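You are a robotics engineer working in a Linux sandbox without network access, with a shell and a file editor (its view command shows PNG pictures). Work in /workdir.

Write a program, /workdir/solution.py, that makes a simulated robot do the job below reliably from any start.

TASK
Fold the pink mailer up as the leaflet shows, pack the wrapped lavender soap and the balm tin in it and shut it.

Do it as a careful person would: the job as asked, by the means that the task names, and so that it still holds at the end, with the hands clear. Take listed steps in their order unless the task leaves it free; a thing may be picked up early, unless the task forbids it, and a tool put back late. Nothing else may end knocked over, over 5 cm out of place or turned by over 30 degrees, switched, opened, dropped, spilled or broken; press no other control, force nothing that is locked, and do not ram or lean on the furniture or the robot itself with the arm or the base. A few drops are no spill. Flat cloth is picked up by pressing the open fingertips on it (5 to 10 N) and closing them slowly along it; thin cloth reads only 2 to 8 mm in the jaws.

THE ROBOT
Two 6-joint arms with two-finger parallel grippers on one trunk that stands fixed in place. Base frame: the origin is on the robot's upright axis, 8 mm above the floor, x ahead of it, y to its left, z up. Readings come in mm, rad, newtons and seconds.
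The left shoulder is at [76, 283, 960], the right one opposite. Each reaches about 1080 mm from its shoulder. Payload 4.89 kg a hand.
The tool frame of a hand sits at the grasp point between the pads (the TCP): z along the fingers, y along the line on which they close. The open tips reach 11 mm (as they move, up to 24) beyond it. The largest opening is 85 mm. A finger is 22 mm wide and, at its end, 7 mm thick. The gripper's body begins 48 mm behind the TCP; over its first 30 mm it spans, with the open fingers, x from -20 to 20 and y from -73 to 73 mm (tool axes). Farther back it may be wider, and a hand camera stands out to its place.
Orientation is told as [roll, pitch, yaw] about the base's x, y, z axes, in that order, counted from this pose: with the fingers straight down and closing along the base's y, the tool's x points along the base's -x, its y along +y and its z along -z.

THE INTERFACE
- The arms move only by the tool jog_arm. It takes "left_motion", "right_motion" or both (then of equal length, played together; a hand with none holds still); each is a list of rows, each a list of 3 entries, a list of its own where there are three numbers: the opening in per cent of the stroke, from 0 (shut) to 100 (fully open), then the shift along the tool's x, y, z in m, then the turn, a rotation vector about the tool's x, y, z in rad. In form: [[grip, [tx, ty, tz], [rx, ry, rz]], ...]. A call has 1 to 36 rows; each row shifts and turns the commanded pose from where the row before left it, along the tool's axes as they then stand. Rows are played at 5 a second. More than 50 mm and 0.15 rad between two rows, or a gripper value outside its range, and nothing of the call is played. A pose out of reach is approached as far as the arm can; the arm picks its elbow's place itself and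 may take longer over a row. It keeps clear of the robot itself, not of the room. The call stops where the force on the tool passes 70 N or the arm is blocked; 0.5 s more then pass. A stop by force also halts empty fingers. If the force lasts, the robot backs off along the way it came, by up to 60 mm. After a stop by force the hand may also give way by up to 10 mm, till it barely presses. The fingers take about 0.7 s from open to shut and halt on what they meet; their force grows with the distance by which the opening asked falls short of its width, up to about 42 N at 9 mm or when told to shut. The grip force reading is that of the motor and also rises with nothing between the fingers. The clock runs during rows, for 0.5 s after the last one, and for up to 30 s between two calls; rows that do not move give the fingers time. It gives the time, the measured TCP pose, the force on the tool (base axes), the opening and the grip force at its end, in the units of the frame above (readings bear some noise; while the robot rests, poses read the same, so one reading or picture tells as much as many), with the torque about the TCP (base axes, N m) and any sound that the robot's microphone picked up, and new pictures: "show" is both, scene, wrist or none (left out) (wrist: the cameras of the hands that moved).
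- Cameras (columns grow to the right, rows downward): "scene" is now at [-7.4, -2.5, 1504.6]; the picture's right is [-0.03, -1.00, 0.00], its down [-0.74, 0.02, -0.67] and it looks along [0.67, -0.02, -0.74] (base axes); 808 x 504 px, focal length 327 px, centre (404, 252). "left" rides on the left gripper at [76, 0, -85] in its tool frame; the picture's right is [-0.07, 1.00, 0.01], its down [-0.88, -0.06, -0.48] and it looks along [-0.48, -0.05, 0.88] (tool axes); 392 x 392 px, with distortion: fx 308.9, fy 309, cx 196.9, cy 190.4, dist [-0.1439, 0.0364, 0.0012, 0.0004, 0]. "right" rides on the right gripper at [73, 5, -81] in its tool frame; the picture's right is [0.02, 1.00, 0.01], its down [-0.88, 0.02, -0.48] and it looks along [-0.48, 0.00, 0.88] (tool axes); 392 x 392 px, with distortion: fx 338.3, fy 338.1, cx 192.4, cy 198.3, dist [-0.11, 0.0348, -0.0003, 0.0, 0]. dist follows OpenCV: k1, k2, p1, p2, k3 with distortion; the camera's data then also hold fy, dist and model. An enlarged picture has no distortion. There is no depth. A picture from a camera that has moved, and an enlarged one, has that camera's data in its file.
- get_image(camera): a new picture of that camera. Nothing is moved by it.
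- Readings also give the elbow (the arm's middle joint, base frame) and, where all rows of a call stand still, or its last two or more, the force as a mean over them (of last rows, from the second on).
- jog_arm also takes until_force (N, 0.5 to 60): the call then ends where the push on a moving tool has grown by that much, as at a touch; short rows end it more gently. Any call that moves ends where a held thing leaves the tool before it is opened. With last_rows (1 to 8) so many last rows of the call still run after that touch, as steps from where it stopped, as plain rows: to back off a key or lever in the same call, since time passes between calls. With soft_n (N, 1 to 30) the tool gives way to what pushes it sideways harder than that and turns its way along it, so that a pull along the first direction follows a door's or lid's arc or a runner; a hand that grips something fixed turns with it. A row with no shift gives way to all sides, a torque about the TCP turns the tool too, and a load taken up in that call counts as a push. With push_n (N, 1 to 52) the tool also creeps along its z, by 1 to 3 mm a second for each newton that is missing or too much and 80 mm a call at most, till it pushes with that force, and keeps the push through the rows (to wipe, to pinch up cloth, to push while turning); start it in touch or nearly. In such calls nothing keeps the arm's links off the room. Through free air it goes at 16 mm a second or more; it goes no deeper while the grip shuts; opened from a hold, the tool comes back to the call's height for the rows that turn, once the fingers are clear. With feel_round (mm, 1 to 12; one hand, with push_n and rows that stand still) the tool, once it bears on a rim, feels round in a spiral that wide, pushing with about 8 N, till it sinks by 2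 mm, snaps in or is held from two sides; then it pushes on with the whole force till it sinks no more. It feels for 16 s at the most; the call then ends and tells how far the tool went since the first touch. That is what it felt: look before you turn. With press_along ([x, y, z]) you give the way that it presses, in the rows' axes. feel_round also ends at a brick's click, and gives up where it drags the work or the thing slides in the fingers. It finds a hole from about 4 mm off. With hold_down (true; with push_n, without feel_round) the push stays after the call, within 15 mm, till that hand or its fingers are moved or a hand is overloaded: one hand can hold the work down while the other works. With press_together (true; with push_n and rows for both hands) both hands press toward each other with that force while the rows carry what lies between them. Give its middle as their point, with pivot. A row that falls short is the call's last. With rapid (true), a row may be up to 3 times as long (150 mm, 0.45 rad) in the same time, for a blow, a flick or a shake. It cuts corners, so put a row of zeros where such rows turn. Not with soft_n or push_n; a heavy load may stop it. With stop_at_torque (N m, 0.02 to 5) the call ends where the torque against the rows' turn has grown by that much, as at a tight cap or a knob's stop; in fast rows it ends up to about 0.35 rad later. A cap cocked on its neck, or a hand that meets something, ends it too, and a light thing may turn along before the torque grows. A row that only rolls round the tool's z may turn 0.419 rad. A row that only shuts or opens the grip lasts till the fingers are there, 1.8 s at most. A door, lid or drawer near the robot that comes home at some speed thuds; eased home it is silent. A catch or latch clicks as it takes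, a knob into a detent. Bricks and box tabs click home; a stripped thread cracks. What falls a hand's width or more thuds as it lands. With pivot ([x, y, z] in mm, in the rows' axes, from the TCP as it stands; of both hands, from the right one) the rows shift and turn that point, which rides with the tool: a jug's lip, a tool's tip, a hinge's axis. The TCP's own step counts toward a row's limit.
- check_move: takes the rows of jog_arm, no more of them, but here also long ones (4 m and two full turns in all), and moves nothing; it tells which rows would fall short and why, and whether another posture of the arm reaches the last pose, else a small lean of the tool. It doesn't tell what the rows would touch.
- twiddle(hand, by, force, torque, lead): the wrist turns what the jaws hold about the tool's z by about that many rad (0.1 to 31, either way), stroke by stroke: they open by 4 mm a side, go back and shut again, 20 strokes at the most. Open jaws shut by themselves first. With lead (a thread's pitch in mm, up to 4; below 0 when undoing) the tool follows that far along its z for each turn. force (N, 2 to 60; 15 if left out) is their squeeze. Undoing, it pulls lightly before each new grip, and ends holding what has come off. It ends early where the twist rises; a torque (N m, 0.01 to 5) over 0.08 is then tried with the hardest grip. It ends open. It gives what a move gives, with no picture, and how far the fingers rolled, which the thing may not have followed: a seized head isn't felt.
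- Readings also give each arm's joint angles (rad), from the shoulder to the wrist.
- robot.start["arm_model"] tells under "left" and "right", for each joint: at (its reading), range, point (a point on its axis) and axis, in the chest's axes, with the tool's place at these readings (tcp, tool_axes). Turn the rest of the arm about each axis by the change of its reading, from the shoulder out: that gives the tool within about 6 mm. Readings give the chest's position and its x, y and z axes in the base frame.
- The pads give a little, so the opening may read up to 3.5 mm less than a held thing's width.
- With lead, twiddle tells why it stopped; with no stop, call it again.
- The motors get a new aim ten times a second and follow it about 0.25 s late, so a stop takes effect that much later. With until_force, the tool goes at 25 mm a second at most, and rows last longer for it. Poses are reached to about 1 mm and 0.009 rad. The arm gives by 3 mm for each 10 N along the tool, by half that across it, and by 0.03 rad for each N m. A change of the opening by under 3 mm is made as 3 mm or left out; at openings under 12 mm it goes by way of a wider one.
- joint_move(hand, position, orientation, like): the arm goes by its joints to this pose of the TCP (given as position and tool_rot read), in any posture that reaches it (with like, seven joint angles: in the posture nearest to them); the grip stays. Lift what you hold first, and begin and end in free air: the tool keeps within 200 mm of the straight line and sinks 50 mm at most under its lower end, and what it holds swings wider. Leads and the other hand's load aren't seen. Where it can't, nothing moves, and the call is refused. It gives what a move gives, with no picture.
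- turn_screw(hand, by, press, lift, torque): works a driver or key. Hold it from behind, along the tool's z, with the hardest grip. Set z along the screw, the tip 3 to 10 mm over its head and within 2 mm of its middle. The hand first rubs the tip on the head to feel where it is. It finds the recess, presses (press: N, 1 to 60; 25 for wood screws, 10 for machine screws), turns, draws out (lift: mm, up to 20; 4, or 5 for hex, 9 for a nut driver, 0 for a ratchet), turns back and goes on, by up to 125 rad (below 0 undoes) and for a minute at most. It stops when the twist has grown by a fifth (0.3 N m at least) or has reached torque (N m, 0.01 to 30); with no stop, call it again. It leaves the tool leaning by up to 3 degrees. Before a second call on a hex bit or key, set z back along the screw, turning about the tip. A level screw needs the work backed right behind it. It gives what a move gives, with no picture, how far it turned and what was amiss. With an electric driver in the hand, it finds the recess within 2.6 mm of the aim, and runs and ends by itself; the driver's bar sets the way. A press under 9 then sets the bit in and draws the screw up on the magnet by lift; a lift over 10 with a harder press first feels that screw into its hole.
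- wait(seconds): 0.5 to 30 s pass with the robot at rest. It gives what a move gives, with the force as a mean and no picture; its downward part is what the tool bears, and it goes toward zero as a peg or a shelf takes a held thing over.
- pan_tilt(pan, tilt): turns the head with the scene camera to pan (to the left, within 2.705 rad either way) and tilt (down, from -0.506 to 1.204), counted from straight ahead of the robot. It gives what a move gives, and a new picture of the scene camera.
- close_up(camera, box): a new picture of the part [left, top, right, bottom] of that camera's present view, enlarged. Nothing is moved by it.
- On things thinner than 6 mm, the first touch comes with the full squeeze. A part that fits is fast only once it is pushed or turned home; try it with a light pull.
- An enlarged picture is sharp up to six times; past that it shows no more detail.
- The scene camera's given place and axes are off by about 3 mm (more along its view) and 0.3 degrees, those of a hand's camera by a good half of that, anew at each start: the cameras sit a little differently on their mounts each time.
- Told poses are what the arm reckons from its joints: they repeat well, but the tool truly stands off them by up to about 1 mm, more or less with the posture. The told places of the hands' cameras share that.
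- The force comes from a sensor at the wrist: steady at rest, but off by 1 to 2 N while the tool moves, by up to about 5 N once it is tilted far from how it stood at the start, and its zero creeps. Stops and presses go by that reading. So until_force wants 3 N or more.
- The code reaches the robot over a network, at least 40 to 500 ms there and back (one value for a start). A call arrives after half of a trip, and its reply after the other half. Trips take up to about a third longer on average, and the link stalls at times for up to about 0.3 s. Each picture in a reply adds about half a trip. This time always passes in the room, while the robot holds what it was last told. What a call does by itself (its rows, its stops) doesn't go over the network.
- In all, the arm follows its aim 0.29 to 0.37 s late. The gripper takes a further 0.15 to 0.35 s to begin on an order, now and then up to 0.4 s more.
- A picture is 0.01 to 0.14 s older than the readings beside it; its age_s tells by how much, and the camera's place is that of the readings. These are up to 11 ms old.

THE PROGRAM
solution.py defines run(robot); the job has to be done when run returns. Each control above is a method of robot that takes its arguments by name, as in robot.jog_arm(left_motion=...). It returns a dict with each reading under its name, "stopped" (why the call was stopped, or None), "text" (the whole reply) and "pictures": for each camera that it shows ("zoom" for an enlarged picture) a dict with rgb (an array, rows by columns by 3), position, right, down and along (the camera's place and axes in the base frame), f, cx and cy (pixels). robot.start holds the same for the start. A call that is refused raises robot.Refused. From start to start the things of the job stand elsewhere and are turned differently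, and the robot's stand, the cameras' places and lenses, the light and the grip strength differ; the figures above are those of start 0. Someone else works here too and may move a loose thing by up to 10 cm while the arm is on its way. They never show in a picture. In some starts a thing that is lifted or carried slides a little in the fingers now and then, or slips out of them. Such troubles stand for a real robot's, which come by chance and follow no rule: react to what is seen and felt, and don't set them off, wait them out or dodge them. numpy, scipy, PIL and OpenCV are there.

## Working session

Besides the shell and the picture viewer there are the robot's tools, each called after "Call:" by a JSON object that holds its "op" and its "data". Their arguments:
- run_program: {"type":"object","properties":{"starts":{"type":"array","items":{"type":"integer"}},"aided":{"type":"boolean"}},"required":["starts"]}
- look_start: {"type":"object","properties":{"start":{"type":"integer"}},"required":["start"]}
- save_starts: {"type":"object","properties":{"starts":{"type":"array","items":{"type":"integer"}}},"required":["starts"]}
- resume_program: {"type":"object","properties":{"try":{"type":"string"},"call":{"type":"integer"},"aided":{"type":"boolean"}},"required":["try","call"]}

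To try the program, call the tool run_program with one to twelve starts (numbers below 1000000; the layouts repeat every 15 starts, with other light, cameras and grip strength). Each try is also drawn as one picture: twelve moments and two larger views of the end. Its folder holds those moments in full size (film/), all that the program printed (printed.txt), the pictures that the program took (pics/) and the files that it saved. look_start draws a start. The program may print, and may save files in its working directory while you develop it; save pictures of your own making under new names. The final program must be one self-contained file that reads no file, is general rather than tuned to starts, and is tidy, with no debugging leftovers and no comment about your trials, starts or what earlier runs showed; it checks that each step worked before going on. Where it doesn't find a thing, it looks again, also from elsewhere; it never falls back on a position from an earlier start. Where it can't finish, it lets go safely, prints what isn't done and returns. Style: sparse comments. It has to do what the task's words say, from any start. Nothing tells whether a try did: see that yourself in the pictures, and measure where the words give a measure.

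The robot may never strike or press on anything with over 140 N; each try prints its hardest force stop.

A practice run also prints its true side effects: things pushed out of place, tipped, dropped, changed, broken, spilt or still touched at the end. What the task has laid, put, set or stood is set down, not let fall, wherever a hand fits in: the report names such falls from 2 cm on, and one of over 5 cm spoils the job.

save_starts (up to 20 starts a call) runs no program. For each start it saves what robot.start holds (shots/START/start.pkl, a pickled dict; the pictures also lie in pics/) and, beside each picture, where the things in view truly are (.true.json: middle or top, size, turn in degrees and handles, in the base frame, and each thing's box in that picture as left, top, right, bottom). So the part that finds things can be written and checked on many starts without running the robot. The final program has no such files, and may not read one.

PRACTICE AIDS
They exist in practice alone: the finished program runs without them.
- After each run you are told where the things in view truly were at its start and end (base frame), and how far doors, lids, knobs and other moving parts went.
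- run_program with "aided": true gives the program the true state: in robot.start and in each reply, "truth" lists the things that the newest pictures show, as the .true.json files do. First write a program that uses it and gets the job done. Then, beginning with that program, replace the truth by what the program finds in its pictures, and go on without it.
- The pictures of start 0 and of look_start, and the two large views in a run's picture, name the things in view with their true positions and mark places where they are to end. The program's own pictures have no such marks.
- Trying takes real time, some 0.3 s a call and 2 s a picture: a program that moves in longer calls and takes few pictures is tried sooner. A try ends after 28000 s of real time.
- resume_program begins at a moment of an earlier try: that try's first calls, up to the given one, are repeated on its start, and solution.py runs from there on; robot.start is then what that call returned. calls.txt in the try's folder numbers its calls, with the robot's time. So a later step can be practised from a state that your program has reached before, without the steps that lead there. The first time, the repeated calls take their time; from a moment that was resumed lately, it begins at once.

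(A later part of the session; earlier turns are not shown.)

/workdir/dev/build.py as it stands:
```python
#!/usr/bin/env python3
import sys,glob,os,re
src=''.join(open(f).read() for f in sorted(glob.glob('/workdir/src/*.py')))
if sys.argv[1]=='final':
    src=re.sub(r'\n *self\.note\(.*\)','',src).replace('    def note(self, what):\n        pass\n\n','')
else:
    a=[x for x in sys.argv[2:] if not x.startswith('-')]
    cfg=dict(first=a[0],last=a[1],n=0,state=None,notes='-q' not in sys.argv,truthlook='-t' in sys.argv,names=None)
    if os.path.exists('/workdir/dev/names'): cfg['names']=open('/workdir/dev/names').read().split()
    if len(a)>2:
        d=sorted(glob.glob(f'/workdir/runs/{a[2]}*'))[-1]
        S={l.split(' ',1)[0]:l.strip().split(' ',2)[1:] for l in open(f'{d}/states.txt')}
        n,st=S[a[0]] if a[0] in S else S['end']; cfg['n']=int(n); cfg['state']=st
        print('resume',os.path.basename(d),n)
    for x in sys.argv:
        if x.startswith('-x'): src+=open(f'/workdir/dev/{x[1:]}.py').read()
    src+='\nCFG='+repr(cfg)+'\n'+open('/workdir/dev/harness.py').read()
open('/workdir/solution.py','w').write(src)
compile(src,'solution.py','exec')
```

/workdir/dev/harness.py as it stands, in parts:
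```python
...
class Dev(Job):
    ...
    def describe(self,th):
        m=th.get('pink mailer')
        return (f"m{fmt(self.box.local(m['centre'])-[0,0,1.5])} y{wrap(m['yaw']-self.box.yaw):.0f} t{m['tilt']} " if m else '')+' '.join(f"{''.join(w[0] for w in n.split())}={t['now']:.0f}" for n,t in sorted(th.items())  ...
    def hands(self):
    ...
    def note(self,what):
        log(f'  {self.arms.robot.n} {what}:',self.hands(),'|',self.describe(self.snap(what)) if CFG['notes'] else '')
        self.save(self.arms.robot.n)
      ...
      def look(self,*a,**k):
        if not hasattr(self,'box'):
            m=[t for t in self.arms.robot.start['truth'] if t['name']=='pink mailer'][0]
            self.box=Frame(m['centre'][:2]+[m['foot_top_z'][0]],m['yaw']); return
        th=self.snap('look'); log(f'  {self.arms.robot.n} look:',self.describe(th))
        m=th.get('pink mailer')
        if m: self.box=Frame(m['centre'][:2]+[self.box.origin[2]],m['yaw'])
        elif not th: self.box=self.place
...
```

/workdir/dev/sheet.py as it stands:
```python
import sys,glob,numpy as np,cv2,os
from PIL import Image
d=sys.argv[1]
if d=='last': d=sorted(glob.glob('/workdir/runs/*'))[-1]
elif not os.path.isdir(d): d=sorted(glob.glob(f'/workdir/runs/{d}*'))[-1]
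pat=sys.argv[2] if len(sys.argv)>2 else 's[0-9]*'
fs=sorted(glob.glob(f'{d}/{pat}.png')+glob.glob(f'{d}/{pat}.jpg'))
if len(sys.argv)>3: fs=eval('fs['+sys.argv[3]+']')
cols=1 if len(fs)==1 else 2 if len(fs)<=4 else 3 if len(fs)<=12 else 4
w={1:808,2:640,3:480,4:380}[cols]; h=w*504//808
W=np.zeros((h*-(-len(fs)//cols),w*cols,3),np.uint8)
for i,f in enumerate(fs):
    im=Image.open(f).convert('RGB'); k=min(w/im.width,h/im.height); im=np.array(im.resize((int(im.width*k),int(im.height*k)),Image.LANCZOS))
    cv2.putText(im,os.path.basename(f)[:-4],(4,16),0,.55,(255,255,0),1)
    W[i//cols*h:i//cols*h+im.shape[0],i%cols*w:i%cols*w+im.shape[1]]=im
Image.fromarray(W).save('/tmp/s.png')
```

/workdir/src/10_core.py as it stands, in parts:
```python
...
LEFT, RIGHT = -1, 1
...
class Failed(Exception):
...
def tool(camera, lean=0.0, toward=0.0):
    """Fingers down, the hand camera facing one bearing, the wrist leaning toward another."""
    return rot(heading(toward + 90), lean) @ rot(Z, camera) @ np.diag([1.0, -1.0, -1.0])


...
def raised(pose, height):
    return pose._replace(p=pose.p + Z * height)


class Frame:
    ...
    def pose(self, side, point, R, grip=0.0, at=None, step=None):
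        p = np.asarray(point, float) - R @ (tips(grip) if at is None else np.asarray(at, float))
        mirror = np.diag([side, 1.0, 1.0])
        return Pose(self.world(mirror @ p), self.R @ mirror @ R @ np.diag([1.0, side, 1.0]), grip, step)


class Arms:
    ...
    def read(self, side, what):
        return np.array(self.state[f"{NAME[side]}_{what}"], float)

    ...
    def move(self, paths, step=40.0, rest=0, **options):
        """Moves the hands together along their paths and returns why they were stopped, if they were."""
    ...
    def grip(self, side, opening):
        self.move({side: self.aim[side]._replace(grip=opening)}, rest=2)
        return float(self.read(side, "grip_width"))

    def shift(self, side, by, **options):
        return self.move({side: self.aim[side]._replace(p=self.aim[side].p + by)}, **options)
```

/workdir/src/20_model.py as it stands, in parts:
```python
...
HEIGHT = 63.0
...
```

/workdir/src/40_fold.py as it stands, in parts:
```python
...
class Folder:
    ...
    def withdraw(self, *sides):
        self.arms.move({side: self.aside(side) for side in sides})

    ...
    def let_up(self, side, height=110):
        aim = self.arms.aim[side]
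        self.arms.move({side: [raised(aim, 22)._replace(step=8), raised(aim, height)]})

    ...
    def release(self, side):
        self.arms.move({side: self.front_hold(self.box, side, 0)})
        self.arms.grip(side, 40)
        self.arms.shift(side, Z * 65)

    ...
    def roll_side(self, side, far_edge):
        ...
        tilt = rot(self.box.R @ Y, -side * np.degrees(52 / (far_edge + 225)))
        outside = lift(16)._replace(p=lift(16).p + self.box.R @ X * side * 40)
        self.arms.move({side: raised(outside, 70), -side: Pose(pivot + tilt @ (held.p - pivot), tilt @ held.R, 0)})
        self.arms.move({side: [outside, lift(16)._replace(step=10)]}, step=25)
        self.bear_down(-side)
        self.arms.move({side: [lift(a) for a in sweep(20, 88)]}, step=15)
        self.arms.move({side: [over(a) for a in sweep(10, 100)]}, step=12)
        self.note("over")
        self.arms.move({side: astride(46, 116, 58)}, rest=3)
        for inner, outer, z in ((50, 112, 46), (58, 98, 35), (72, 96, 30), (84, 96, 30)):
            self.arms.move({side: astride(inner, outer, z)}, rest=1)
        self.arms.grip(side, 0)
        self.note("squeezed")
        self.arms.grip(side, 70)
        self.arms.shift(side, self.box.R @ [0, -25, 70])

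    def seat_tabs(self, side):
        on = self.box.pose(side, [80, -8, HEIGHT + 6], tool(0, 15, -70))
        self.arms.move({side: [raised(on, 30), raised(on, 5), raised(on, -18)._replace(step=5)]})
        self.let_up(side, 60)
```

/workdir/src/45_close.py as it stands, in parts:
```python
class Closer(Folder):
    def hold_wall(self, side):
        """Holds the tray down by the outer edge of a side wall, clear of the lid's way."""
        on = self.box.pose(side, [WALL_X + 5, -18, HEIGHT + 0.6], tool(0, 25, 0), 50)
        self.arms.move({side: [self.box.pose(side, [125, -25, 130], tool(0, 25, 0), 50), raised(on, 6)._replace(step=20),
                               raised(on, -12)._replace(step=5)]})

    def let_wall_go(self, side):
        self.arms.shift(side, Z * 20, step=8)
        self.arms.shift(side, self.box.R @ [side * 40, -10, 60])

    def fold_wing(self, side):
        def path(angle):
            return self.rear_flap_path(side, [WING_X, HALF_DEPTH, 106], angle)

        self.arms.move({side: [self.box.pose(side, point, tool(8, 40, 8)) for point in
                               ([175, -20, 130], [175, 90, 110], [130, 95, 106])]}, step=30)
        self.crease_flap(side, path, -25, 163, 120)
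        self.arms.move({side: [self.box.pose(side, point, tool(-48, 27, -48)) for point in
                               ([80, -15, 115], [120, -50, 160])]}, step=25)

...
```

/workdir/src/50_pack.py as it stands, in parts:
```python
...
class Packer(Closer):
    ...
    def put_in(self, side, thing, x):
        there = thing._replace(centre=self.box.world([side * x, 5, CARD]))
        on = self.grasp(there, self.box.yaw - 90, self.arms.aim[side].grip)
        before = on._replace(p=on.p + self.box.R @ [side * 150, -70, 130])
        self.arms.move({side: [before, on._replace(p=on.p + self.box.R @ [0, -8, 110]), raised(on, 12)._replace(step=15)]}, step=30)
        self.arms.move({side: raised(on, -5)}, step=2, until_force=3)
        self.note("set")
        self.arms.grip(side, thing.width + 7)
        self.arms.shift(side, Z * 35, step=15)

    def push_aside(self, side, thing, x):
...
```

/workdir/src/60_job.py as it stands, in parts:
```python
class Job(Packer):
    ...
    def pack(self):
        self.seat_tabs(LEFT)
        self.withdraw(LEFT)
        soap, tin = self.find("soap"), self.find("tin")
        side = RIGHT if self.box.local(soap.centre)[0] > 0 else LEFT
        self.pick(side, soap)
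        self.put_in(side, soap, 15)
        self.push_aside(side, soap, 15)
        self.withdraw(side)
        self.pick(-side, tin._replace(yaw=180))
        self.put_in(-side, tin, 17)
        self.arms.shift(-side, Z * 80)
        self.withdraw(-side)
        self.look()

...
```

```bash
cd /workdir && dev/l
```

```text
/workdir/runs/026_start13
== pack call 160 t=310 real=0
  167 picked: r(276,45,7)F(-0,0,-0)g47.1 | m(0,0,-0) y0 t0 lwt=70
  172 set: r(15,4,10)F(1,1,0)g47.1 | m(0,0,-0) y0 t0 liw=109 soap(15,4,13)89
  180 picked: l(-226,177,6)F(0,-0,0)g56.6 | m(14,2,-0) y1 t0 liw=109 lwt=70 soap(47,8,12)-86
  184 set: l(-17,4,23)F(1,-0,2)g56.6 | m(12,2,-0) y1 t0 liw=109 lwt=70 soap(46,8,12)-86  tin(-17,4,25)79
  190 look: m(9,2,-0) y1 t0 liw=109 lwt=70 soap(43,8,12)-86  tin(-17,4,11)80
== wings call 191 t=372 real=82
  195 flap: l(-46,30,108)F(-0,-2,-0)g0.0 r(98,-18,63)F(0,-1,23)g51.7 | m(-0,-1,-0) y0 t0 lbe=86 liw=65 llw=158 lwt=51 soap(34,5,12)-87  tin(-21,1,11)82
  198 wing: l(-120,-51,162)F(1,0,-0)g0.0 r(98,-17,63)F(1,-1,23)g51.7 | m(-0,-1,-0) y0 t0 liw=64 llw=95 lwt=51 soap(34,5,12)-87  tin(-21,2,11)82
  #201 stopped in row 3 (right hand): the held thing left the tool; the commanded pose is now the measured one
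  206 flap: l(-100,-17,64)F(1,-1,5)g50.2 r(46,31,106)F(1,1,-1)g0.0 | m(-3,18,-0) y7 t0 lbe=85 lfe=85 liw=63 llw=88 low=38 lwt=60 rlw=128 soap(32,29,12)-79  tin(-24,18,11)-90
  209 wing: l(-101,-17,64)F(0,-1,5)g50.2 r(120,-50,160)F(1,1,-0)g0.0 | m(-3,18,-0) y7 t0 lbe=85 lfe=85 liw=63 llw=88 low=38 lwt=60 rlw=76 soap(32,30,12)-79  tin(-24,18,11)-90
== tuck call 211 t=420 real=187
  213 pinched: l(-100,-17,62)F(0,-2,1)g49.8 r(40,55,192)F(1,1,1)g0.0 | m(-1,44,-0) y20 t0 lbe=82 lfe=85 liw=64 llw=88 low=36 lwt=59 l=-5 rlw=76 tf=38 soap(30,63,12)-66  tin(-21,40,11)-77
  215 turned: l(-100,-17,62)F(1,-1,0)g49.8 r(40,38,176)F(4,5,1)g0.0 | m(-1,44,-0) y20 t0 lbe=82 lfe=85 liw=65 llw=88 low=36 lwt=59 l=-5 rlw=76 tf=38 soap(30,63,12)-66  tin(-21,40,11)-77
  219 free: l(-100,-17,62)F(0,-1,0)g49.8 r(40,-4,228)F(2,3,0)g39.9 | m(-1,44,-0) y20 t0 lbe=82 lfe=85 liw=65 llw=88 low=36 lwt=59 l=-5 rlw=76 tf=38 soap(30,64,12)-66  tin(-21,40,11)-77
== shut call 221 t=436 real=217
  222 first: l(-100,-17,62)F(1,-2,2)g49.8 r(30,61,212)F(0,-0,0)g42.9 | m(-1,44,-0) y20 t0 lbe=82 lfe=85 liw=65 llw=88 low=36 lwt=59 l=-5 rlw=76 tf=38 soap(30,64,12)-66  tin(-21,40,11)-77
  224 vee: l(-100,-18,62)F(1,-1,1)g49.8 r(30,45,166)F(1,-0,3)g36.9 | m(-1,45,-0) y20 t0 lbe=82 lfe=85 liw=65 llw=88 low=36 lwt=59 l=-8 rlw=76 tf=58 soap(30,65,12)-65  tin(-21,41,11)-77
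  226 near: l(-100,-17,62)F(1,-1,1)g49.8 r(30,-23,109)F(0,1,-0)g38.0 | m(-1,45,-0) y20 t0 lbe=82 lfe=85 liw=65 llw=88 low=36 lwt=59 l=-6 rlw=76 soap(30,65,12)-65  tin(-21,41,11)-77
  228 entered: l(-100,-17,62)F(1,-1,1)g49.8 r(30,-26,83)F(1,1,-1)g46.7 | m(-1,45,-0) y20 t0 lbe=82 lfe=85 liw=65 llw=88 low=36 lwt=59 l=-6 soap(30,65,12)-65  tin(-21,41,11)-77
  230 loose: l(-100,-17,62)F(1,-2,1)g49.8 r(30,-48,85)F(1,1,-1)g61.2 | m(-1,45,-0) y20 t0 lbe=82 lfe=85 liw=65 llw=88 low=36 lwt=59 l=-6 soap(30,65,12)-65  tin(-21,41,11)-77
  232 home: l(-100,-17,62)F(1,-2,1)g49.8 r(30,-55,58)F(-0,-0,-0)g61.2 | m(-1,45,-0) y20 t0 lbe=82 lfe=85 liw=65 llw=88 low=36 lwt=59 l=-6 soap(30,65,12)-65  tin(-21,41,11)-77
  234 off: l(-100,-17,62)F(1,-1,1)g49.8 r(29,-55,168)F(1,0,-1)g61.2 | m(-1,45,-0) y20 t0 lbe=82 lfe=85 liw=65 llw=88 low=36 lwt=59 l=-6 rlw=76 tf=38 soap(30,65,12)-65  tin(-21,41,11)-77
  239 look: m(-1,45,-0) y20 t0 lbe=83 lfe=85 liw=65 llw=88 low=37 lwt=53 rlw=76 tf=38 soap(30,65,12)-65  tin(-21,41,11)-77
== done t=463 real=260
```

```bash
cd /workdir && sed -n 158,168p runs/026_start13/calls.txt | cut -c1-300; python3 dev/sheet.py last 's[0-9]*' '0:9'
```

```text
158 308.1 s jog_arm
159 308.2 s close_up
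160 309.6 s wait
161 313.2 s jog_arm
162 314.8 s jog_arm
163 317.2 s jog_arm
164 317.3 s get_image
165 317.5 s get_image
166 322.6 s jog_arm
167 325.2 s jog_arm
168 325.3 s get_image
```

View /tmp/s.png

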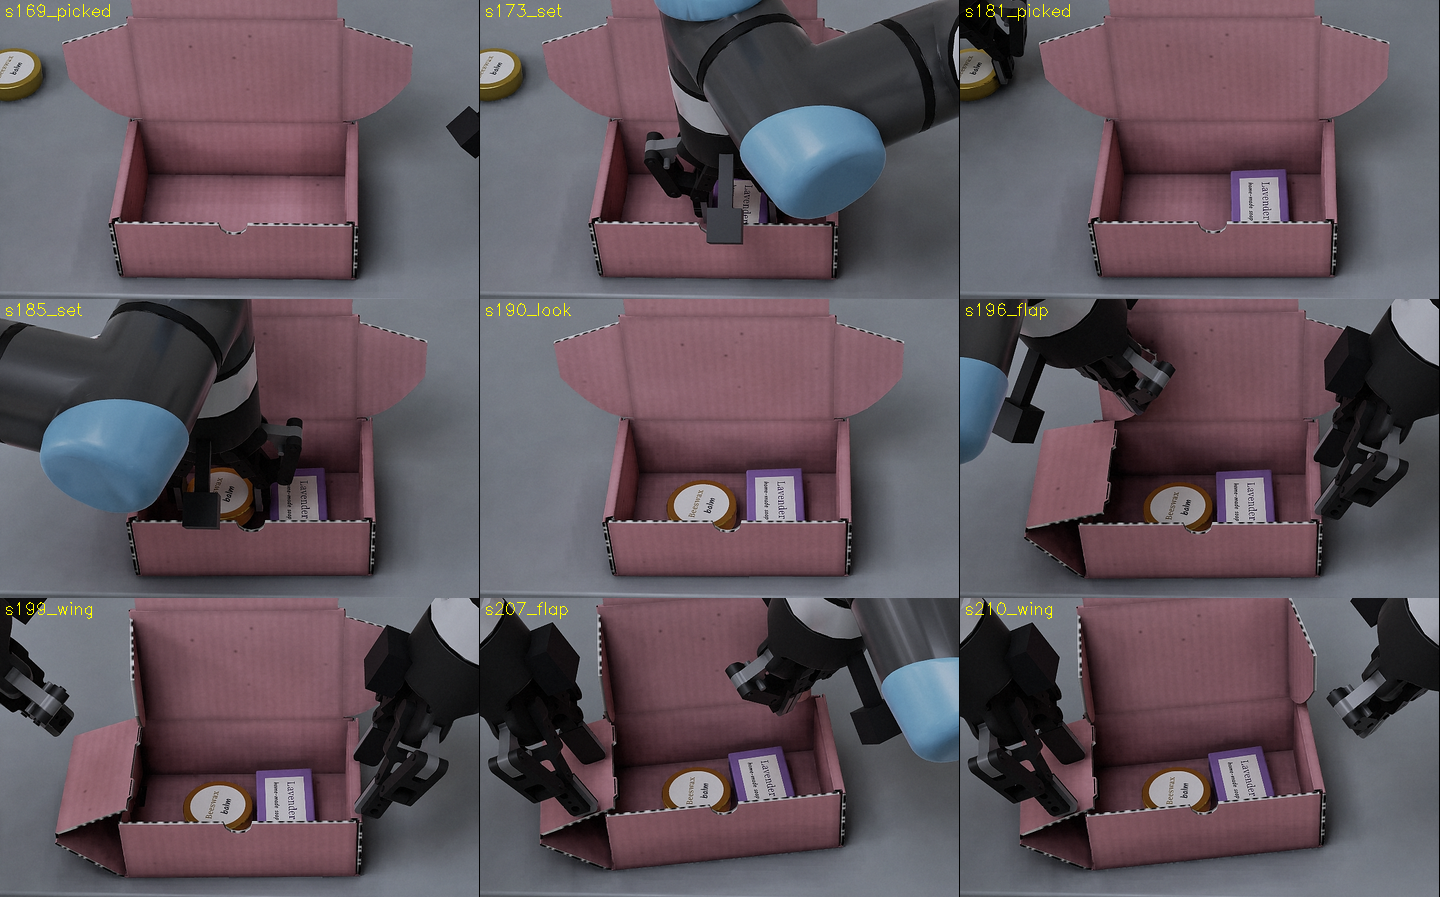

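```bash
cd /workdir && cat > dev/x1.py <<'E'
def _x(self):
    side=LEFT
    R=tool(0,15,-70)
    on=self.box.pose(side,[80,-8,69],R)
    self.arms.move({side:[raised(on,40),raised(on,5)]})
    for z in (-3,-8,-18,-26):
        self.arms.move({side:raised(on,z)},step=4); self.note('top')
    self.arms.move({side:raised(on,40)}); self.note('off')
Job.x=_x
E
sed -i "s/if abs(t.get('now',0))>2.5 and not (abs(t\['now'\]-90)<2.5 and/if abs(t.get('now',0))>2.5 and not (abs(t['now']-90)<1.5 and/" dev/harness.py
python3 dev/build.py dev end x 025 -t -x1
```

```text
resume 025_start13 160
```

Call:
{"op": "resume_program", "data": {"try": "025_start13", "call": 160, "aided": true}}

```text
start 13: the program ran to its end; ended at 322 s after 13 calls; force stops 0; side effects: none; picture: runs/027_start13/film.png
truly, at the start (base frame, mm): pink mailer middle [741.0, 118.0, 735.0], turned -84.0 degrees; wrapped lavender soap middle [732.0, -189.0, 743.0], turned 122.0 degrees; pink mailer inside top [745.0, 118.0, 737.0], turned -84.0 degrees; balm tin middle [868.0, 316.0, 742.0], turned -11.0 degrees; pink mailer left inner wall middle [720.0, 311.0, 735.0], turned to 0.0 degrees (shut 90.0, open 0.0); pink mailer left wall top middle [724.0, 277.0, 735.0], turned to 0.0 degrees (shut 90.0, open 0.0); pink mailer left front ear middle [643.0, 223.0, 735.0], turned to -0.0 degrees (shut 90.0, open 0.0); pink mailer right front ear middle [667.0, -6.0, 735.0], turned to -0.0 degrees (shut 90.0, open 0.0); pink mailer left outer wall middle [728.0, 242.0, 735.0], turned to -0.0 degrees (shut 90.0, open 0.0); pink mailer right inner wall middle [762.0, -75.0, 735.0], turned to 0.0 degrees (shut 90.0, open 0.0); pink mailer right wall top middle [758.0, -41.0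, 735.0], turned to 0.0 degrees (shut 90.0, open 0.0); pink mailer left back ear middle [815.0, 241.0, 735.0], turned to 0.0 degrees (shut 90.0, open 0.0); pink mailer right outer wall middle [754.0, -6.0, 735.0], turned to -0.0 degrees (shut 90.0, open 0.0); pink mailer front wall middle [654.0, 109.0, 735.0], turned to 0.0 degrees (shut 90.0, open 0.0); shoe spray can middle [763.0, -377.0, 811.0], turned 122.0 degrees; pink mailer left lid wing middle [904.0, 241.0, 735.0], turned to 0.0 degrees (shut 90.0, open 0.0)
truly, at the end (base frame, mm): pink mailer middle [691.0, 90.0, 735.0], turned -90.0 degrees; wrapped lavender soap middle [738.0, -186.0, 743.0], turned 115.0 degrees; pink mailer inside top [695.0, 90.0, 737.0], turned -90.0 degrees; balm tin middle [868.0, 316.0, 742.0], turned -11.0 degrees; pink mailer left wall top middle [691.0, 180.0, 800.0], turned to 69.6 degrees (shut 90.0, open 0.0); pink mailer left lid wing middle [746.0, 195.0, 854.0], turned to 1.4 degrees (shut 90.0, open 0.0); pink mailer left inner wall middle [691.0, 176.0, 770.0], turned to 108.7 degrees (shut 90.0, open 0.0); pink mailer left outer wall middle [691.0, 183.0, 767.0], turned to 89.8 degrees (shut 90.0, open 0.0); pink mailer lid middle [747.0, 90.0, 853.0], turned to 1.3 degrees (shut 90.0, open 0.0); pink mailer tuck flap middle [746.0, 90.0, 936.0], turned to 0.0 degrees (shut 90.0, open 0.0); pink mailer front wall middle [635.0, 90.0, 767.0], turned to 89.8 degrees (shut 90.0, open 0.0); pink mailer back wall middle [748.0, 90.0, 767.0], turned to 89.7 degrees (shut 90.0, open 0.0); pink mailer right wall top middle [691.0, 0.0, 798.0], turned to 89.2 degrees (shut 90.0, open 0.0); pink mailer right inner wall middle [691.0, 3.0, 767.0], turned to 90.2 degrees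 (shut 90.0, open 0.0); pink mailer right lid wing middle [747.0, -16.0, 854.0], turned to 0.6 degrees (shut 90.0, open 0.0); pink mailer right front ear middle [660.0, 0.0, 766.0], turned to 89.5 degrees (shut 90.0, open 0.0)
truly, parts that move: pink mailer left inner wall turns from 90 (shut) to 0 (open) degrees: 0 at the start, 0 to 109.1 on the way, 108.7 at the end; pink mailer left wall top turns from 90 (shut) to 0 (open) degrees: 0 at the start, 0 to 70.2 on the way, 69.6 at the end; pink mailer left front ear turns from 90 (shut) to 0 (open) degrees: -0 at the start, -0 to 89.5 on the way, 89.5 at the end; pink mailer right front ear turns from 90 (shut) to 0 (open) degrees: -0 at the start, -0 to 89.5 on the way, 89.5 at the end; pink mailer left outer wall turns from 90 (shut) to 0 (open) degrees: -0 at the start, -0 to 89.9 on the way, 89.8 at the end; pink mailer right inner wall turns from 90 (shut) to 0 (open) degrees: 0 at the start, 0 to 90.2 on the way, 90.2 at the end; pink mailer right wall top turns from 90 (shut) to 0 (open) degrees: 0 at the start, 0 to 89.2 on the way, 89.2 at the end; pink mailer left back ear turns from 90 (shut) to 0 (open) degrees: 0 at the start, 0 to 0 on the way, 0 at the end
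```

```bash
cd /workdir && dev/l
```

```text
/workdir/runs/027_start13
== x call 160 t=310 real=0
  162 top: l(-80,-8,69)F(1,-1,5)g0.0 | m(0,0,-0) y0 t0 liw=109 lwt=70
  165 top: l(-80,-8,68)F(-1,-4,14)g0.0 | m(0,0,-0) y0 t0 liw=109 lwt=70
  167 top: l(-80,-8,68)F(-2,-8,33)g0.0 | m(0,0,-0) y0 t0 liw=108 lwt=70
  169 top: l(-80,-8,68)F(-3,-11,50)g0.0 | m(0,0,-0) y0 t0 liw=109 lwt=70
  171 off: l(-80,-8,109)F(0,-0,-0)g0.0 | m(0,0,-0) y0 t0 liw=109 lwt=70
== done t=322 real=21
```

```bash
cd /workdir && cat > dev/x1.py <<'E'
def _x(self):
    side=LEFT
    def astride(inner, outer, z):
        return self.box.pose(side, [(inner + outer) / 2, -10, z], tool(-90, 10, -90), outer - inner, step=5)
    for inner,outer,z in ((70,96,30),(76,96,31),(80,96,33),(84,96,37)):
        self.arms.move({side: astride(inner, outer, z)}, rest=1); self.note('in')
    self.arms.grip(side,0); self.note('sq')
    self.arms.grip(side,70); self.note('open')
    self.arms.shift(side, self.box.R @ [0, -25, 70])
    self.seat_tabs(side); self.note('seat')
    self.release(-side)
    self.withdraw(LEFT, RIGHT)
    self.look()
Job.x=_x
E
python3 dev/build.py dev 146 x 025 -t -x1
```

```text
resume 025_start13 146
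```

Call:
{"op": "resume_program", "data": {"try": "025_start13", "call": 146, "aided": true}}

```text
start 13: the program ran to its end; ended at 321 s after 24 calls; force stops 0; side effects: none; picture: runs/028_start13/film.png
truly, at the start (base frame, mm): pink mailer middle [741.0, 118.0, 735.0], turned -84.0 degrees; wrapped lavender soap middle [732.0, -189.0, 743.0], turned 122.0 degrees; pink mailer inside top [745.0, 118.0, 737.0], turned -84.0 degrees; balm tin middle [868.0, 316.0, 742.0], turned -11.0 degrees; pink mailer left inner wall middle [720.0, 311.0, 735.0], turned to 0.0 degrees (shut 90.0, open 0.0); pink mailer left wall top middle [724.0, 277.0, 735.0], turned to 0.0 degrees (shut 90.0, open 0.0); pink mailer left front ear middle [643.0, 223.0, 735.0], turned to -0.0 degrees (shut 90.0, open 0.0); pink mailer right front ear middle [667.0, -6.0, 735.0], turned to -0.0 degrees (shut 90.0, open 0.0); pink mailer left outer wall middle [728.0, 242.0, 735.0], turned to -0.0 degrees (shut 90.0, open 0.0); pink mailer right inner wall middle [762.0, -75.0, 735.0], turned to 0.0 degrees (shut 90.0, open 0.0); pink mailer right wall top middle [758.0, -41.0, 735.0], turned to 0.0 degrees (shut 90.0, open 0.0); pink mailer left back ear middle [815.0, 241.0, 735.0], turned to 0.0 degrees (shut 90.0, open 0.0); pink mailer right outer wall middle [754.0, -6.0, 735.0], turned to -0.0 degrees (shut 90.0, open 0.0); pink mailer front wall middle [654.0, 109.0, 735.0], turned to 0.0 degrees (shut 90.0, open 0.0); shoe spray can middle [763.0, -377.0, 811.0], turned 122.0 degrees; pink mailer left lid wing middle [904.0, 241.0, 735.0], turned to 0.0 degrees (shut 90.0, open 0.0)
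truly, at the end (base frame, mm): pink mailer middle [692.0, 90.0, 735.0], turned -90.0 degrees; wrapped lavender soap middle [738.0, -186.0, 743.0], turned 115.0 degrees; pink mailer inside top [696.0, 90.0, 737.0], turned -90.0 degrees; balm tin middle [868.0, 316.0, 742.0], turned -11.0 degrees; pink mailer right lid wing middle [748.0, -15.0, 854.0], turned to 0.6 degrees (shut 90.0, open 0.0); pink mailer left lid wing middle [747.0, 195.0, 854.0], turned to 1.4 degrees (shut 90.0, open 0.0); pink mailer right wall top middle [692.0, 0.0, 798.0], turned to 89.2 degrees (shut 90.0, open 0.0); pink mailer left wall top middle [692.0, 180.0, 798.0], turned to 93.2 degrees (shut 90.0, open 0.0); pink mailer right front ear middle [661.0, 0.0, 766.0], turned to 89.5 degrees (shut 90.0, open 0.0); pink mailer left front ear middle [660.0, 180.0, 766.0], turned to 89.5 degrees (shut 90.0, open 0.0); pink mailer right outer wall middle [692.0, -3.0, 767.0], turned to 89.6 degrees (shut 90.0, open 0.0); pink mailer left outer wall middle [692.0, 184.0, 767.0], turned to 89.6 degrees (shut 90.0, open 0.0); pink mailer right inner wall middle [692.0, 4.0, 767.0], turned to 90.2 degrees (shut 90.0, open 0.0); pink mailer left inner wall middle [692.0, 176.0, 767.0], turned to 86.1 degrees (shut 90.0, open 0.0); pink mailer right back ear middle [724.0, 0.0, 766.0], turned to 89.5 degrees (shut 90.0, open 0.0); pink mailer left back ear middle [724.0, 180.0, 766.0], turned to 89.5 degrees (shut 90.0, open 0.0)
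truly, parts that move: pink mailer left inner wall turns from 90 (shut) to 0 (open) degrees: 0 at the start, 0 to 108.8 on the way, 86.1 at the end; pink mailer left wall top turns from 90 (shut) to 0 (open) degrees: 0 at the start, 0 to 95.2 on the way, 93.2 at the end; pink mailer left front ear turns from 90 (shut) to 0 (open) degrees: -0 at the start, -0 to 90 on the way, 89.5 at the end; pink mailer right front ear turns from 90 (shut) to 0 (open) degrees: -0 at the start, -0 to 89.5 on the way, 89.5 at the end; pink mailer left outer wall turns from 90 (shut) to 0 (open) degrees: -0 at the start, -0 to 90.4 on the way, 89.6 at the end; pink mailer right inner wall turns from 90 (shut) to 0 (open) degrees: 0 at the start, 0 to 105.1 on the way, 90.2 at the end; pink mailer right wall top turns from 90 (shut) to 0 (open) degrees: 0 at the start, 0 to 90.2 on the way, 89.2 at the end; pink mailer left back ear turns from 90 (shut) to 0 (open) degrees: 0 at the start, 0 to 90 on the way, 89.5 at the end
```

```bash
cd /workdir && dev/l
```

```text
/workdir/runs/028_start13
== x call 146 t=289 real=0
  147 in: l(-83,-10,32)F(1,0,2)g25.8 r(38,-56,37)F(-1,1,9)g2.7 | m(0,0,-0) y0 t0 liw=63 lwt=92
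  #150 stopped in row 2 (left hand): the held thing left the tool; the commanded pose is now the measured one
  151 in: l(-85,-11,32)F(0,-0,1)g20.5 r(38,-57,37)F(0,1,1)g2.7 | m(0,0,-0) y0 t0 liw=66 lwt=95
  153 in: l(-87,-11,34)F(3,-0,-1)g19.4 r(37,-56,38)F(-2,1,2)g2.7 | m(-1,0,0) y0 t0 liw=72
  155 in: l(-88,-11,37)F(4,0,-3)g17.5 r(36,-56,39)F(-3,1,3)g2.7 | m(-3,0,2) y0 t1 liw=82 lwt=84
  157 sq: l(-90,-10,36)F(-2,0,-3)g9.5 r(38,-56,39)F(2,1,4)g2.7 | m(0,1,2) y0 t1 liw=109 lwt=71
  159 open: l(-89,-12,45)F(0,-0,-0)g69.9 r(38,-57,38)F(0,1,1)g2.7 | m(0,0,0) y0 t0 liw=102 lwt=77
  #162 heard: click, click
  163 seat: l(-80,-9,112)F(0,-1,-0)g0.0 r(38,-56,38)F(1,1,0)g2.7 | m(0,0,-0) y0 t0 liw=86 lwt=93
  169 look: m(0,0,-0) y0 t0 liw=86 lwt=93
== done t=321 real=72
```

```bash
cd /workdir
python3 - <<'E'
p='/workdir/src/40_fold.py'
s=open(p).read()
s=s.replace('''        def astride(inner, outer, z):
            return self.box.pose(side, [(inner + outer) / 2, -10, z], tool(-90, 10, -90), outer - inner, step=5)

''','')
i=s.index('        self.arms.move({side: astride(46, 116, 58)}')
s=s[:i]+'''
    def lock_side(self, side):
        """Squeezes the rolled wall together, rising so that its tabs clear the floor, and presses them home."""
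        def astride(inner, outer, z, step=5):
            return self.box.pose(side, [(inner + outer) / 2, -10, z], tool(-90, 10, -90), outer - inner, step=step)

        top = self.box.pose(side, [80, -8, HEIGHT + 6], tool(0, 15, -70))
        for attempt in range(4):
            if attempt:
                self.arms.move({side: [astride(68, 152, 110, 30), astride(68, 152, 30, 15), astride(14, 98, 58, 8)]})
            self.arms.heard = ""
            self.arms.move({side: astride(46, 116, 58)}, rest=3)
            self.arms.move({side: [astride(50, 112, 46), astride(58, 98, 35), astride(70, 96, 30, 2)]}, rest=2)
            self.arms.move({side: [astride(78, 96, 32, 2), astride(90, 90, 37, 1.5)]}, rest=3)
            self.note("squeezed")
            self.arms.grip(side, 70)
            self.arms.shift(side, self.box.R @ [0, -15, 65])
            self.arms.move({side: [raised(top, 30), raised(top, 5), raised(top, -13 - 4 * attempt)._replace(step=4)]})
            self.let_up(side, 60)
            if self.arms.heard.count("click") >= 2:
                return
        raise Failed("a side wall's tabs do not click home")
'''
open(p,'w').write(s)
p='/workdir/src/60_job.py'
s=open(p).read()
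s=s.replace('self.seat_tabs(side)','self.lock_side(side)').replace('''        self.seat_tabs(LEFT)
        self.withdraw(LEFT)
''','').replace('''        self.push_aside(side, soap, 15)
''','''        self.hold_wall(-side)
        self.push_aside(side, soap, 15)
        self.let_wall_go(-side)
''')
open(p,'w').write(s)
p='/workdir/src/50_pack.py'
s=open(p).read()
s=s.replace('raised(on, -5)}, step=2, until_force=3)','raised(on, -1.5)}, step=3, until_force=12)')
open(p,'w').write(s)
p='/workdir/src/45_close.py'
s=open(p).read()
s=s.replace('-25, 163, 120','-25, 158, 120')
open(p,'w').write(s)
E
python3 dev/build.py dev lay shut -t -q && python3 dev/mock.py 13 | grep -v == ; python3 dev/build.py dev pack shut 028 -t
```

```text
Traceback (most recent call last):
  File "/workdir/solution.py", line 648, in run
    steps[i][1]()
    ~~~~~~~~~~~^^
  File "/workdir/solution.py", line 570, in <lambda>
    ("wallR", lambda: self.wall(RIGHT)), ("wallL", lambda: self.wall(LEFT)),
                      ~~~~~~~~~^^^^^^^
  File "/workdir/solution.py", line 532, in wall
    self.lock_side(side)
    ~~~~~~~~~~~~~~^^^^^^
  File "/workdir/solution.py", line 375, in lock_side
    raise Failed("a side wall's tabs do not click home")
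Failed: a side wall's tabs do not click home

['roll_side:352', 'wall:531'] {'hands(14, 7)': 17.37}
resume 028_start13 170
```

Call:
{"op": "resume_program", "data": {"try": "028_start13", "call": 170, "aided": true}}

```text
start 13: the program ran to its end; ended at 478 s after 81 calls; force stops 0; side effects: none; picture: runs/029_start13/film.png
truly, at the start (base frame, mm): pink mailer middle [741.0, 118.0, 735.0], turned -84.0 degrees; wrapped lavender soap middle [732.0, -189.0, 743.0], turned 122.0 degrees; pink mailer inside top [745.0, 118.0, 737.0], turned -84.0 degrees; balm tin middle [868.0, 316.0, 742.0], turned -11.0 degrees; pink mailer left inner wall middle [720.0, 311.0, 735.0], turned to 0.0 degrees (shut 90.0, open 0.0); pink mailer left wall top middle [724.0, 277.0, 735.0], turned to 0.0 degrees (shut 90.0, open 0.0); pink mailer left front ear middle [643.0, 223.0, 735.0], turned to -0.0 degrees (shut 90.0, open 0.0); pink mailer right front ear middle [667.0, -6.0, 735.0], turned to -0.0 degrees (shut 90.0, open 0.0); pink mailer left outer wall middle [728.0, 242.0, 735.0], turned to -0.0 degrees (shut 90.0, open 0.0); pink mailer right inner wall middle [762.0, -75.0, 735.0], turned to 0.0 degrees (shut 90.0, open 0.0); pink mailer right wall top middle [758.0, -41.0, 735.0], turned to 0.0 degrees (shut 90.0, open 0.0); pink mailer left back ear middle [815.0, 241.0, 735.0], turned to 0.0 degrees (shut 90.0, open 0.0); pink mailer right outer wall middle [754.0, -6.0, 735.0], turned to -0.0 degrees (shut 90.0, open 0.0); pink mailer front wall middle [654.0, 109.0, 735.0], turned to 0.0 degrees (shut 90.0, open 0.0); shoe spray can middle [763.0, -377.0, 811.0], turned 122.0 degrees; pink mailer left lid wing middle [904.0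, 241.0, 735.0], turned to 0.0 degrees (shut 90.0, open 0.0)
truly, at the end (base frame, mm): pink mailer middle [695.0, 92.0, 735.0], turned -89.0 degrees; wrapped lavender soap middle [703.0, 40.0, 746.0], turned -173.0 degrees; pink mailer inside top [699.0, 92.0, 737.0], turned -89.0 degrees; balm tin middle [700.0, 110.0, 745.0], turned -8.0 degrees; pink mailer left lid wing middle [691.0, 175.0, 818.0], turned to 88.1 degrees (shut 90.0, open 0.0); pink mailer right lid wing middle [695.0, 10.0, 818.0], turned to 88.0 degrees (shut 90.0, open 0.0); pink mailer left wall top middle [693.0, 183.0, 798.0], turned to 93.1 degrees (shut 90.0, open 0.0); pink mailer right wall top middle [697.0, 2.0, 798.0], turned to 93.1 degrees (shut 90.0, open 0.0); pink mailer left front ear middle [662.0, 182.0, 765.0], turned to 89.5 degrees (shut 90.0, open 0.0); pink mailer tuck flap middle [640.0, 91.0, 868.0], turned to 48.0 degrees (shut 90.0, open 0.0); pink mailer right front ear middle [666.0, 2.0, 765.0], turned to 89.5 degrees (shut 90.0, open 0.0); pink mailer left outer wall middle [693.0, 186.0, 767.0], turned to 89.6 degrees (shut 90.0, open 0.0); pink mailer left inner wall middle [693.0, 179.0, 767.0], turned to 86.3 degrees (shut 90.0, open 0.0); pink mailer right outer wall middle [697.0, -1.0, 767.0], turned to 89.6 degrees (shut 90.0, open 0.0); pink mailer right inner wall middle [697.0, 6.0, 767.0], turned to 86.3 degrees (shut 90.0, open 0.0); pink mailer lid middle [709.0, 93.0, 835.0], turned to 47.2 degrees (shut 90.0, open 0.0)
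truly, parts that move: pink mailer left inner wall turns from 90 (shut) to 0 (open) degrees: 0 at the start, 0 to 108.8 on the way, 86.3 at the end; pink mailer left wall top turns from 90 (shut) to 0 (open) degrees: 0 at the start, 0 to 95.2 on the way, 93.1 at the end; pink mailer left front ear turns from 90 (shut) to 0 (open) degrees: -0 at the start, -0 to 90 on the way, 89.5 at the end; pink mailer right front ear turns from 90 (shut) to 0 (open) degrees: -0 at the start, -0 to 89.5 on the way, 89.5 at the end; pink mailer left outer wall turns from 90 (shut) to 0 (open) degrees: -0 at the start, -0 to 90.4 on the way, 89.6 at the end; pink mailer right inner wall turns from 90 (shut) to 0 (open) degrees: 0 at the start, 0 to 90.2 on the way, 86.3 at the end; pink mailer right wall top turns from 90 (shut) to 0 (open) degrees: 0 at the start, 0 to 93.1 on the way, 93.1 at the end; pink mailer left back ear turns from 90 (shut) to 0 (open) degrees: 0 at the start, 0 to 0 on the way, 0 at the end
```

```bash
cd /workdir && dev/l 's[0-9]*' '-12:'
```

```text
/workdir/runs/029_start13
== pack call 170 t=321 real=0
  174 picked: r(276,46,6)F(-0,-0,-0)g47.1 | m(0,0,-0) y0 t0 lwt=93
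  179 set: r(16,5,9)F(-0,0,1)g47.1 | m(0,0,-0) y0 t0 liw=86 lwt=93 soap(15,4,12)-90
  #186 stopped in row 3 (left hand): the held thing left the tool; the commanded pose is now the measured one
  191 picked: l(-227,173,5)F(-0,0,1)g56.6 | m(0,0,-0) y0 t0 liw=86 lwt=93 soap(48,7,12)-85
  195 set: l(-16,4,8)F(-0,0,-0)g56.6 | m(1,1,-0) y0 t0 liw=86 lwt=93 soap(49,7,12)-85  tin(-16,6,12)79
  201 look: m(1,1,-0) y0 t0 liw=86 lwt=93 soap(54,7,12)-85  tin(-16,6,11)79
== wings call 202 t=385 real=84
  206 flap: l(-48,28,106)F(-0,-1,-0)g0.0 r(98,-17,63)F(1,-2,23)g51.3 | m(-0,-1,-0) y1 t0 liw=86 llw=155 lwt=93 soap(52,6,12)-85  tin(-17,5,11)80
  209 wing: l(-120,-52,160)F(1,-1,-0)g0.0 r(98,-17,63)F(1,-1,24)g51.3 | m(-0,-1,-0) y0 t0 llw=85 lwt=93 soap(52,6,12)-85  tin(-17,5,11)80
  #212 stopped in row 3 (right hand): the held thing left the tool; the commanded pose is now the measured one
  217 flap: l(-98,-18,65)F(0,-1,8)g50.5 r(48,28,106)F(2,0,-0)g0.0 | m(-6,-1,-0) y1 t0 liw=86 llw=85 lwt=93 rlw=148 soap(46,7,12)-83  tin(-23,4,11)81
  220 wing: l(-98,-18,65)F(-0,-0,8)g50.5 r(120,-51,160)F(1,1,-1)g0.0 | m(-6,-1,-0) y1 t0 liw=86 llw=85 lwt=93 rlw=81 soap(46,7,12)-83  tin(-23,4,11)81
== tuck call 222 t=432 real=189
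  224 pinched: l(-98,-18,65)F(-0,-1,8)g50.5 r(40,56,192)F(2,1,1)g3.0 | m(-6,-2,-0) y1 t0 liw=86 llw=85 lwt=93 rlw=81 soap(46,6,12)-84  tin(-23,4,11)81
  226 turned: l(-98,-18,65)F(0,0,7)g50.5 r(41,38,175)F(7,4,2)g2.7 | m(-6,-1,0) y1 t0 liw=86 llw=85 lwt=93 rlw=81 tf=87 soap(47,6,13)-84  tin(-23,4,12)80
  230 free: l(-99,-18,65)F(-1,-0,7)g50.5 r(41,-4,228)F(2,2,1)g39.9 | m(-6,-2,-0) y1 t0 liw=86 llw=85 lwt=93 rlw=81 tf=44 soap(46,6,12)-84  tin(-24,4,11)80
== shut call 232 t=448 real=226
  233 first: l(-99,-18,65)F(0,-1,8)g50.5 r(30,61,212)F(0,0,0)g42.9 | m(-6,-2,-0) y1 t0 liw=86 llw=85 lwt=93 rlw=81 tf=44 soap(46,6,12)-84  tin(-23,4,11)80
  235 vee: l(-98,-18,65)F(0,-0,7)g50.5 r(30,45,169)F(0,-1,7)g37.6 | m(-6,-2,-0) y1 t0 liw=86 llw=85 lwt=93 l=5 rlw=81 tf=100 soap(46,6,12)-84  tin(-23,4,11)80
  237 near: l(-98,-18,65)F(0,-1,8)g50.5 r(30,-24,111)F(1,-2,2)g38.8 | m(-6,-2,-0) y0 t0 liw=86 llw=91 lwt=93 l=49 riw=86 rlw=88 rwt=93 tf=108 soap(46,6,12)-84  tin(-23,4,11)80
  239 entered: l(-98,-18,65)F(1,0,7)g50.5 r(30,-27,85)F(4,-2,3)g47.1 | m(-5,5,-0) y3 t0 liw=86 llw=90 lwt=93 l=66 rlw=88 rwt=93 tf=96 soap(47,15,12)-81  tin(-23,10,11)83
  241 loose: l(-98,-19,64)F(2,-1,7)g50.5 r(30,-47,85)F(1,2,0)g58.9 | m(-4,2,-0) y1 t0 liw=86 llw=88 lwt=93 l=68 rlw=88 rwt=93 tf=66 soap(48,10,12)-83  tin(-22,7,11)82
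  243 home: l(-98,-19,65)F(1,-1,6)g50.5 r(30,-54,63)F(1,1,11)g59.7 | m(-4,2,-0) y1 t0 liw=86 llw=89 lwt=93 l=87 riw=86 rlw=89 rwt=93 tf=46 soap(48,10,12)-83  tin(-22,7,11)81
  245 off: l(-98,-19,64)F(1,-2,7)g50.5 r(30,-56,168)F(0,0,-0)g61.2 | m(-4,2,-0) y1 t0 liw=86 llw=88 lwt=93 l=52 rlw=88 rwt=93 tf=48 soap(48,10,12)-83  tin(-22,7,11)81
  250 look: m(-3,2,-0) y1 t0 liw=86 llw=88 lwt=93 l=47 riw=86 rlw=88 rwt=93 tf=48 soap(49,10,12)-83  tin(-21,7,11)82
== done t=478 real=288
```

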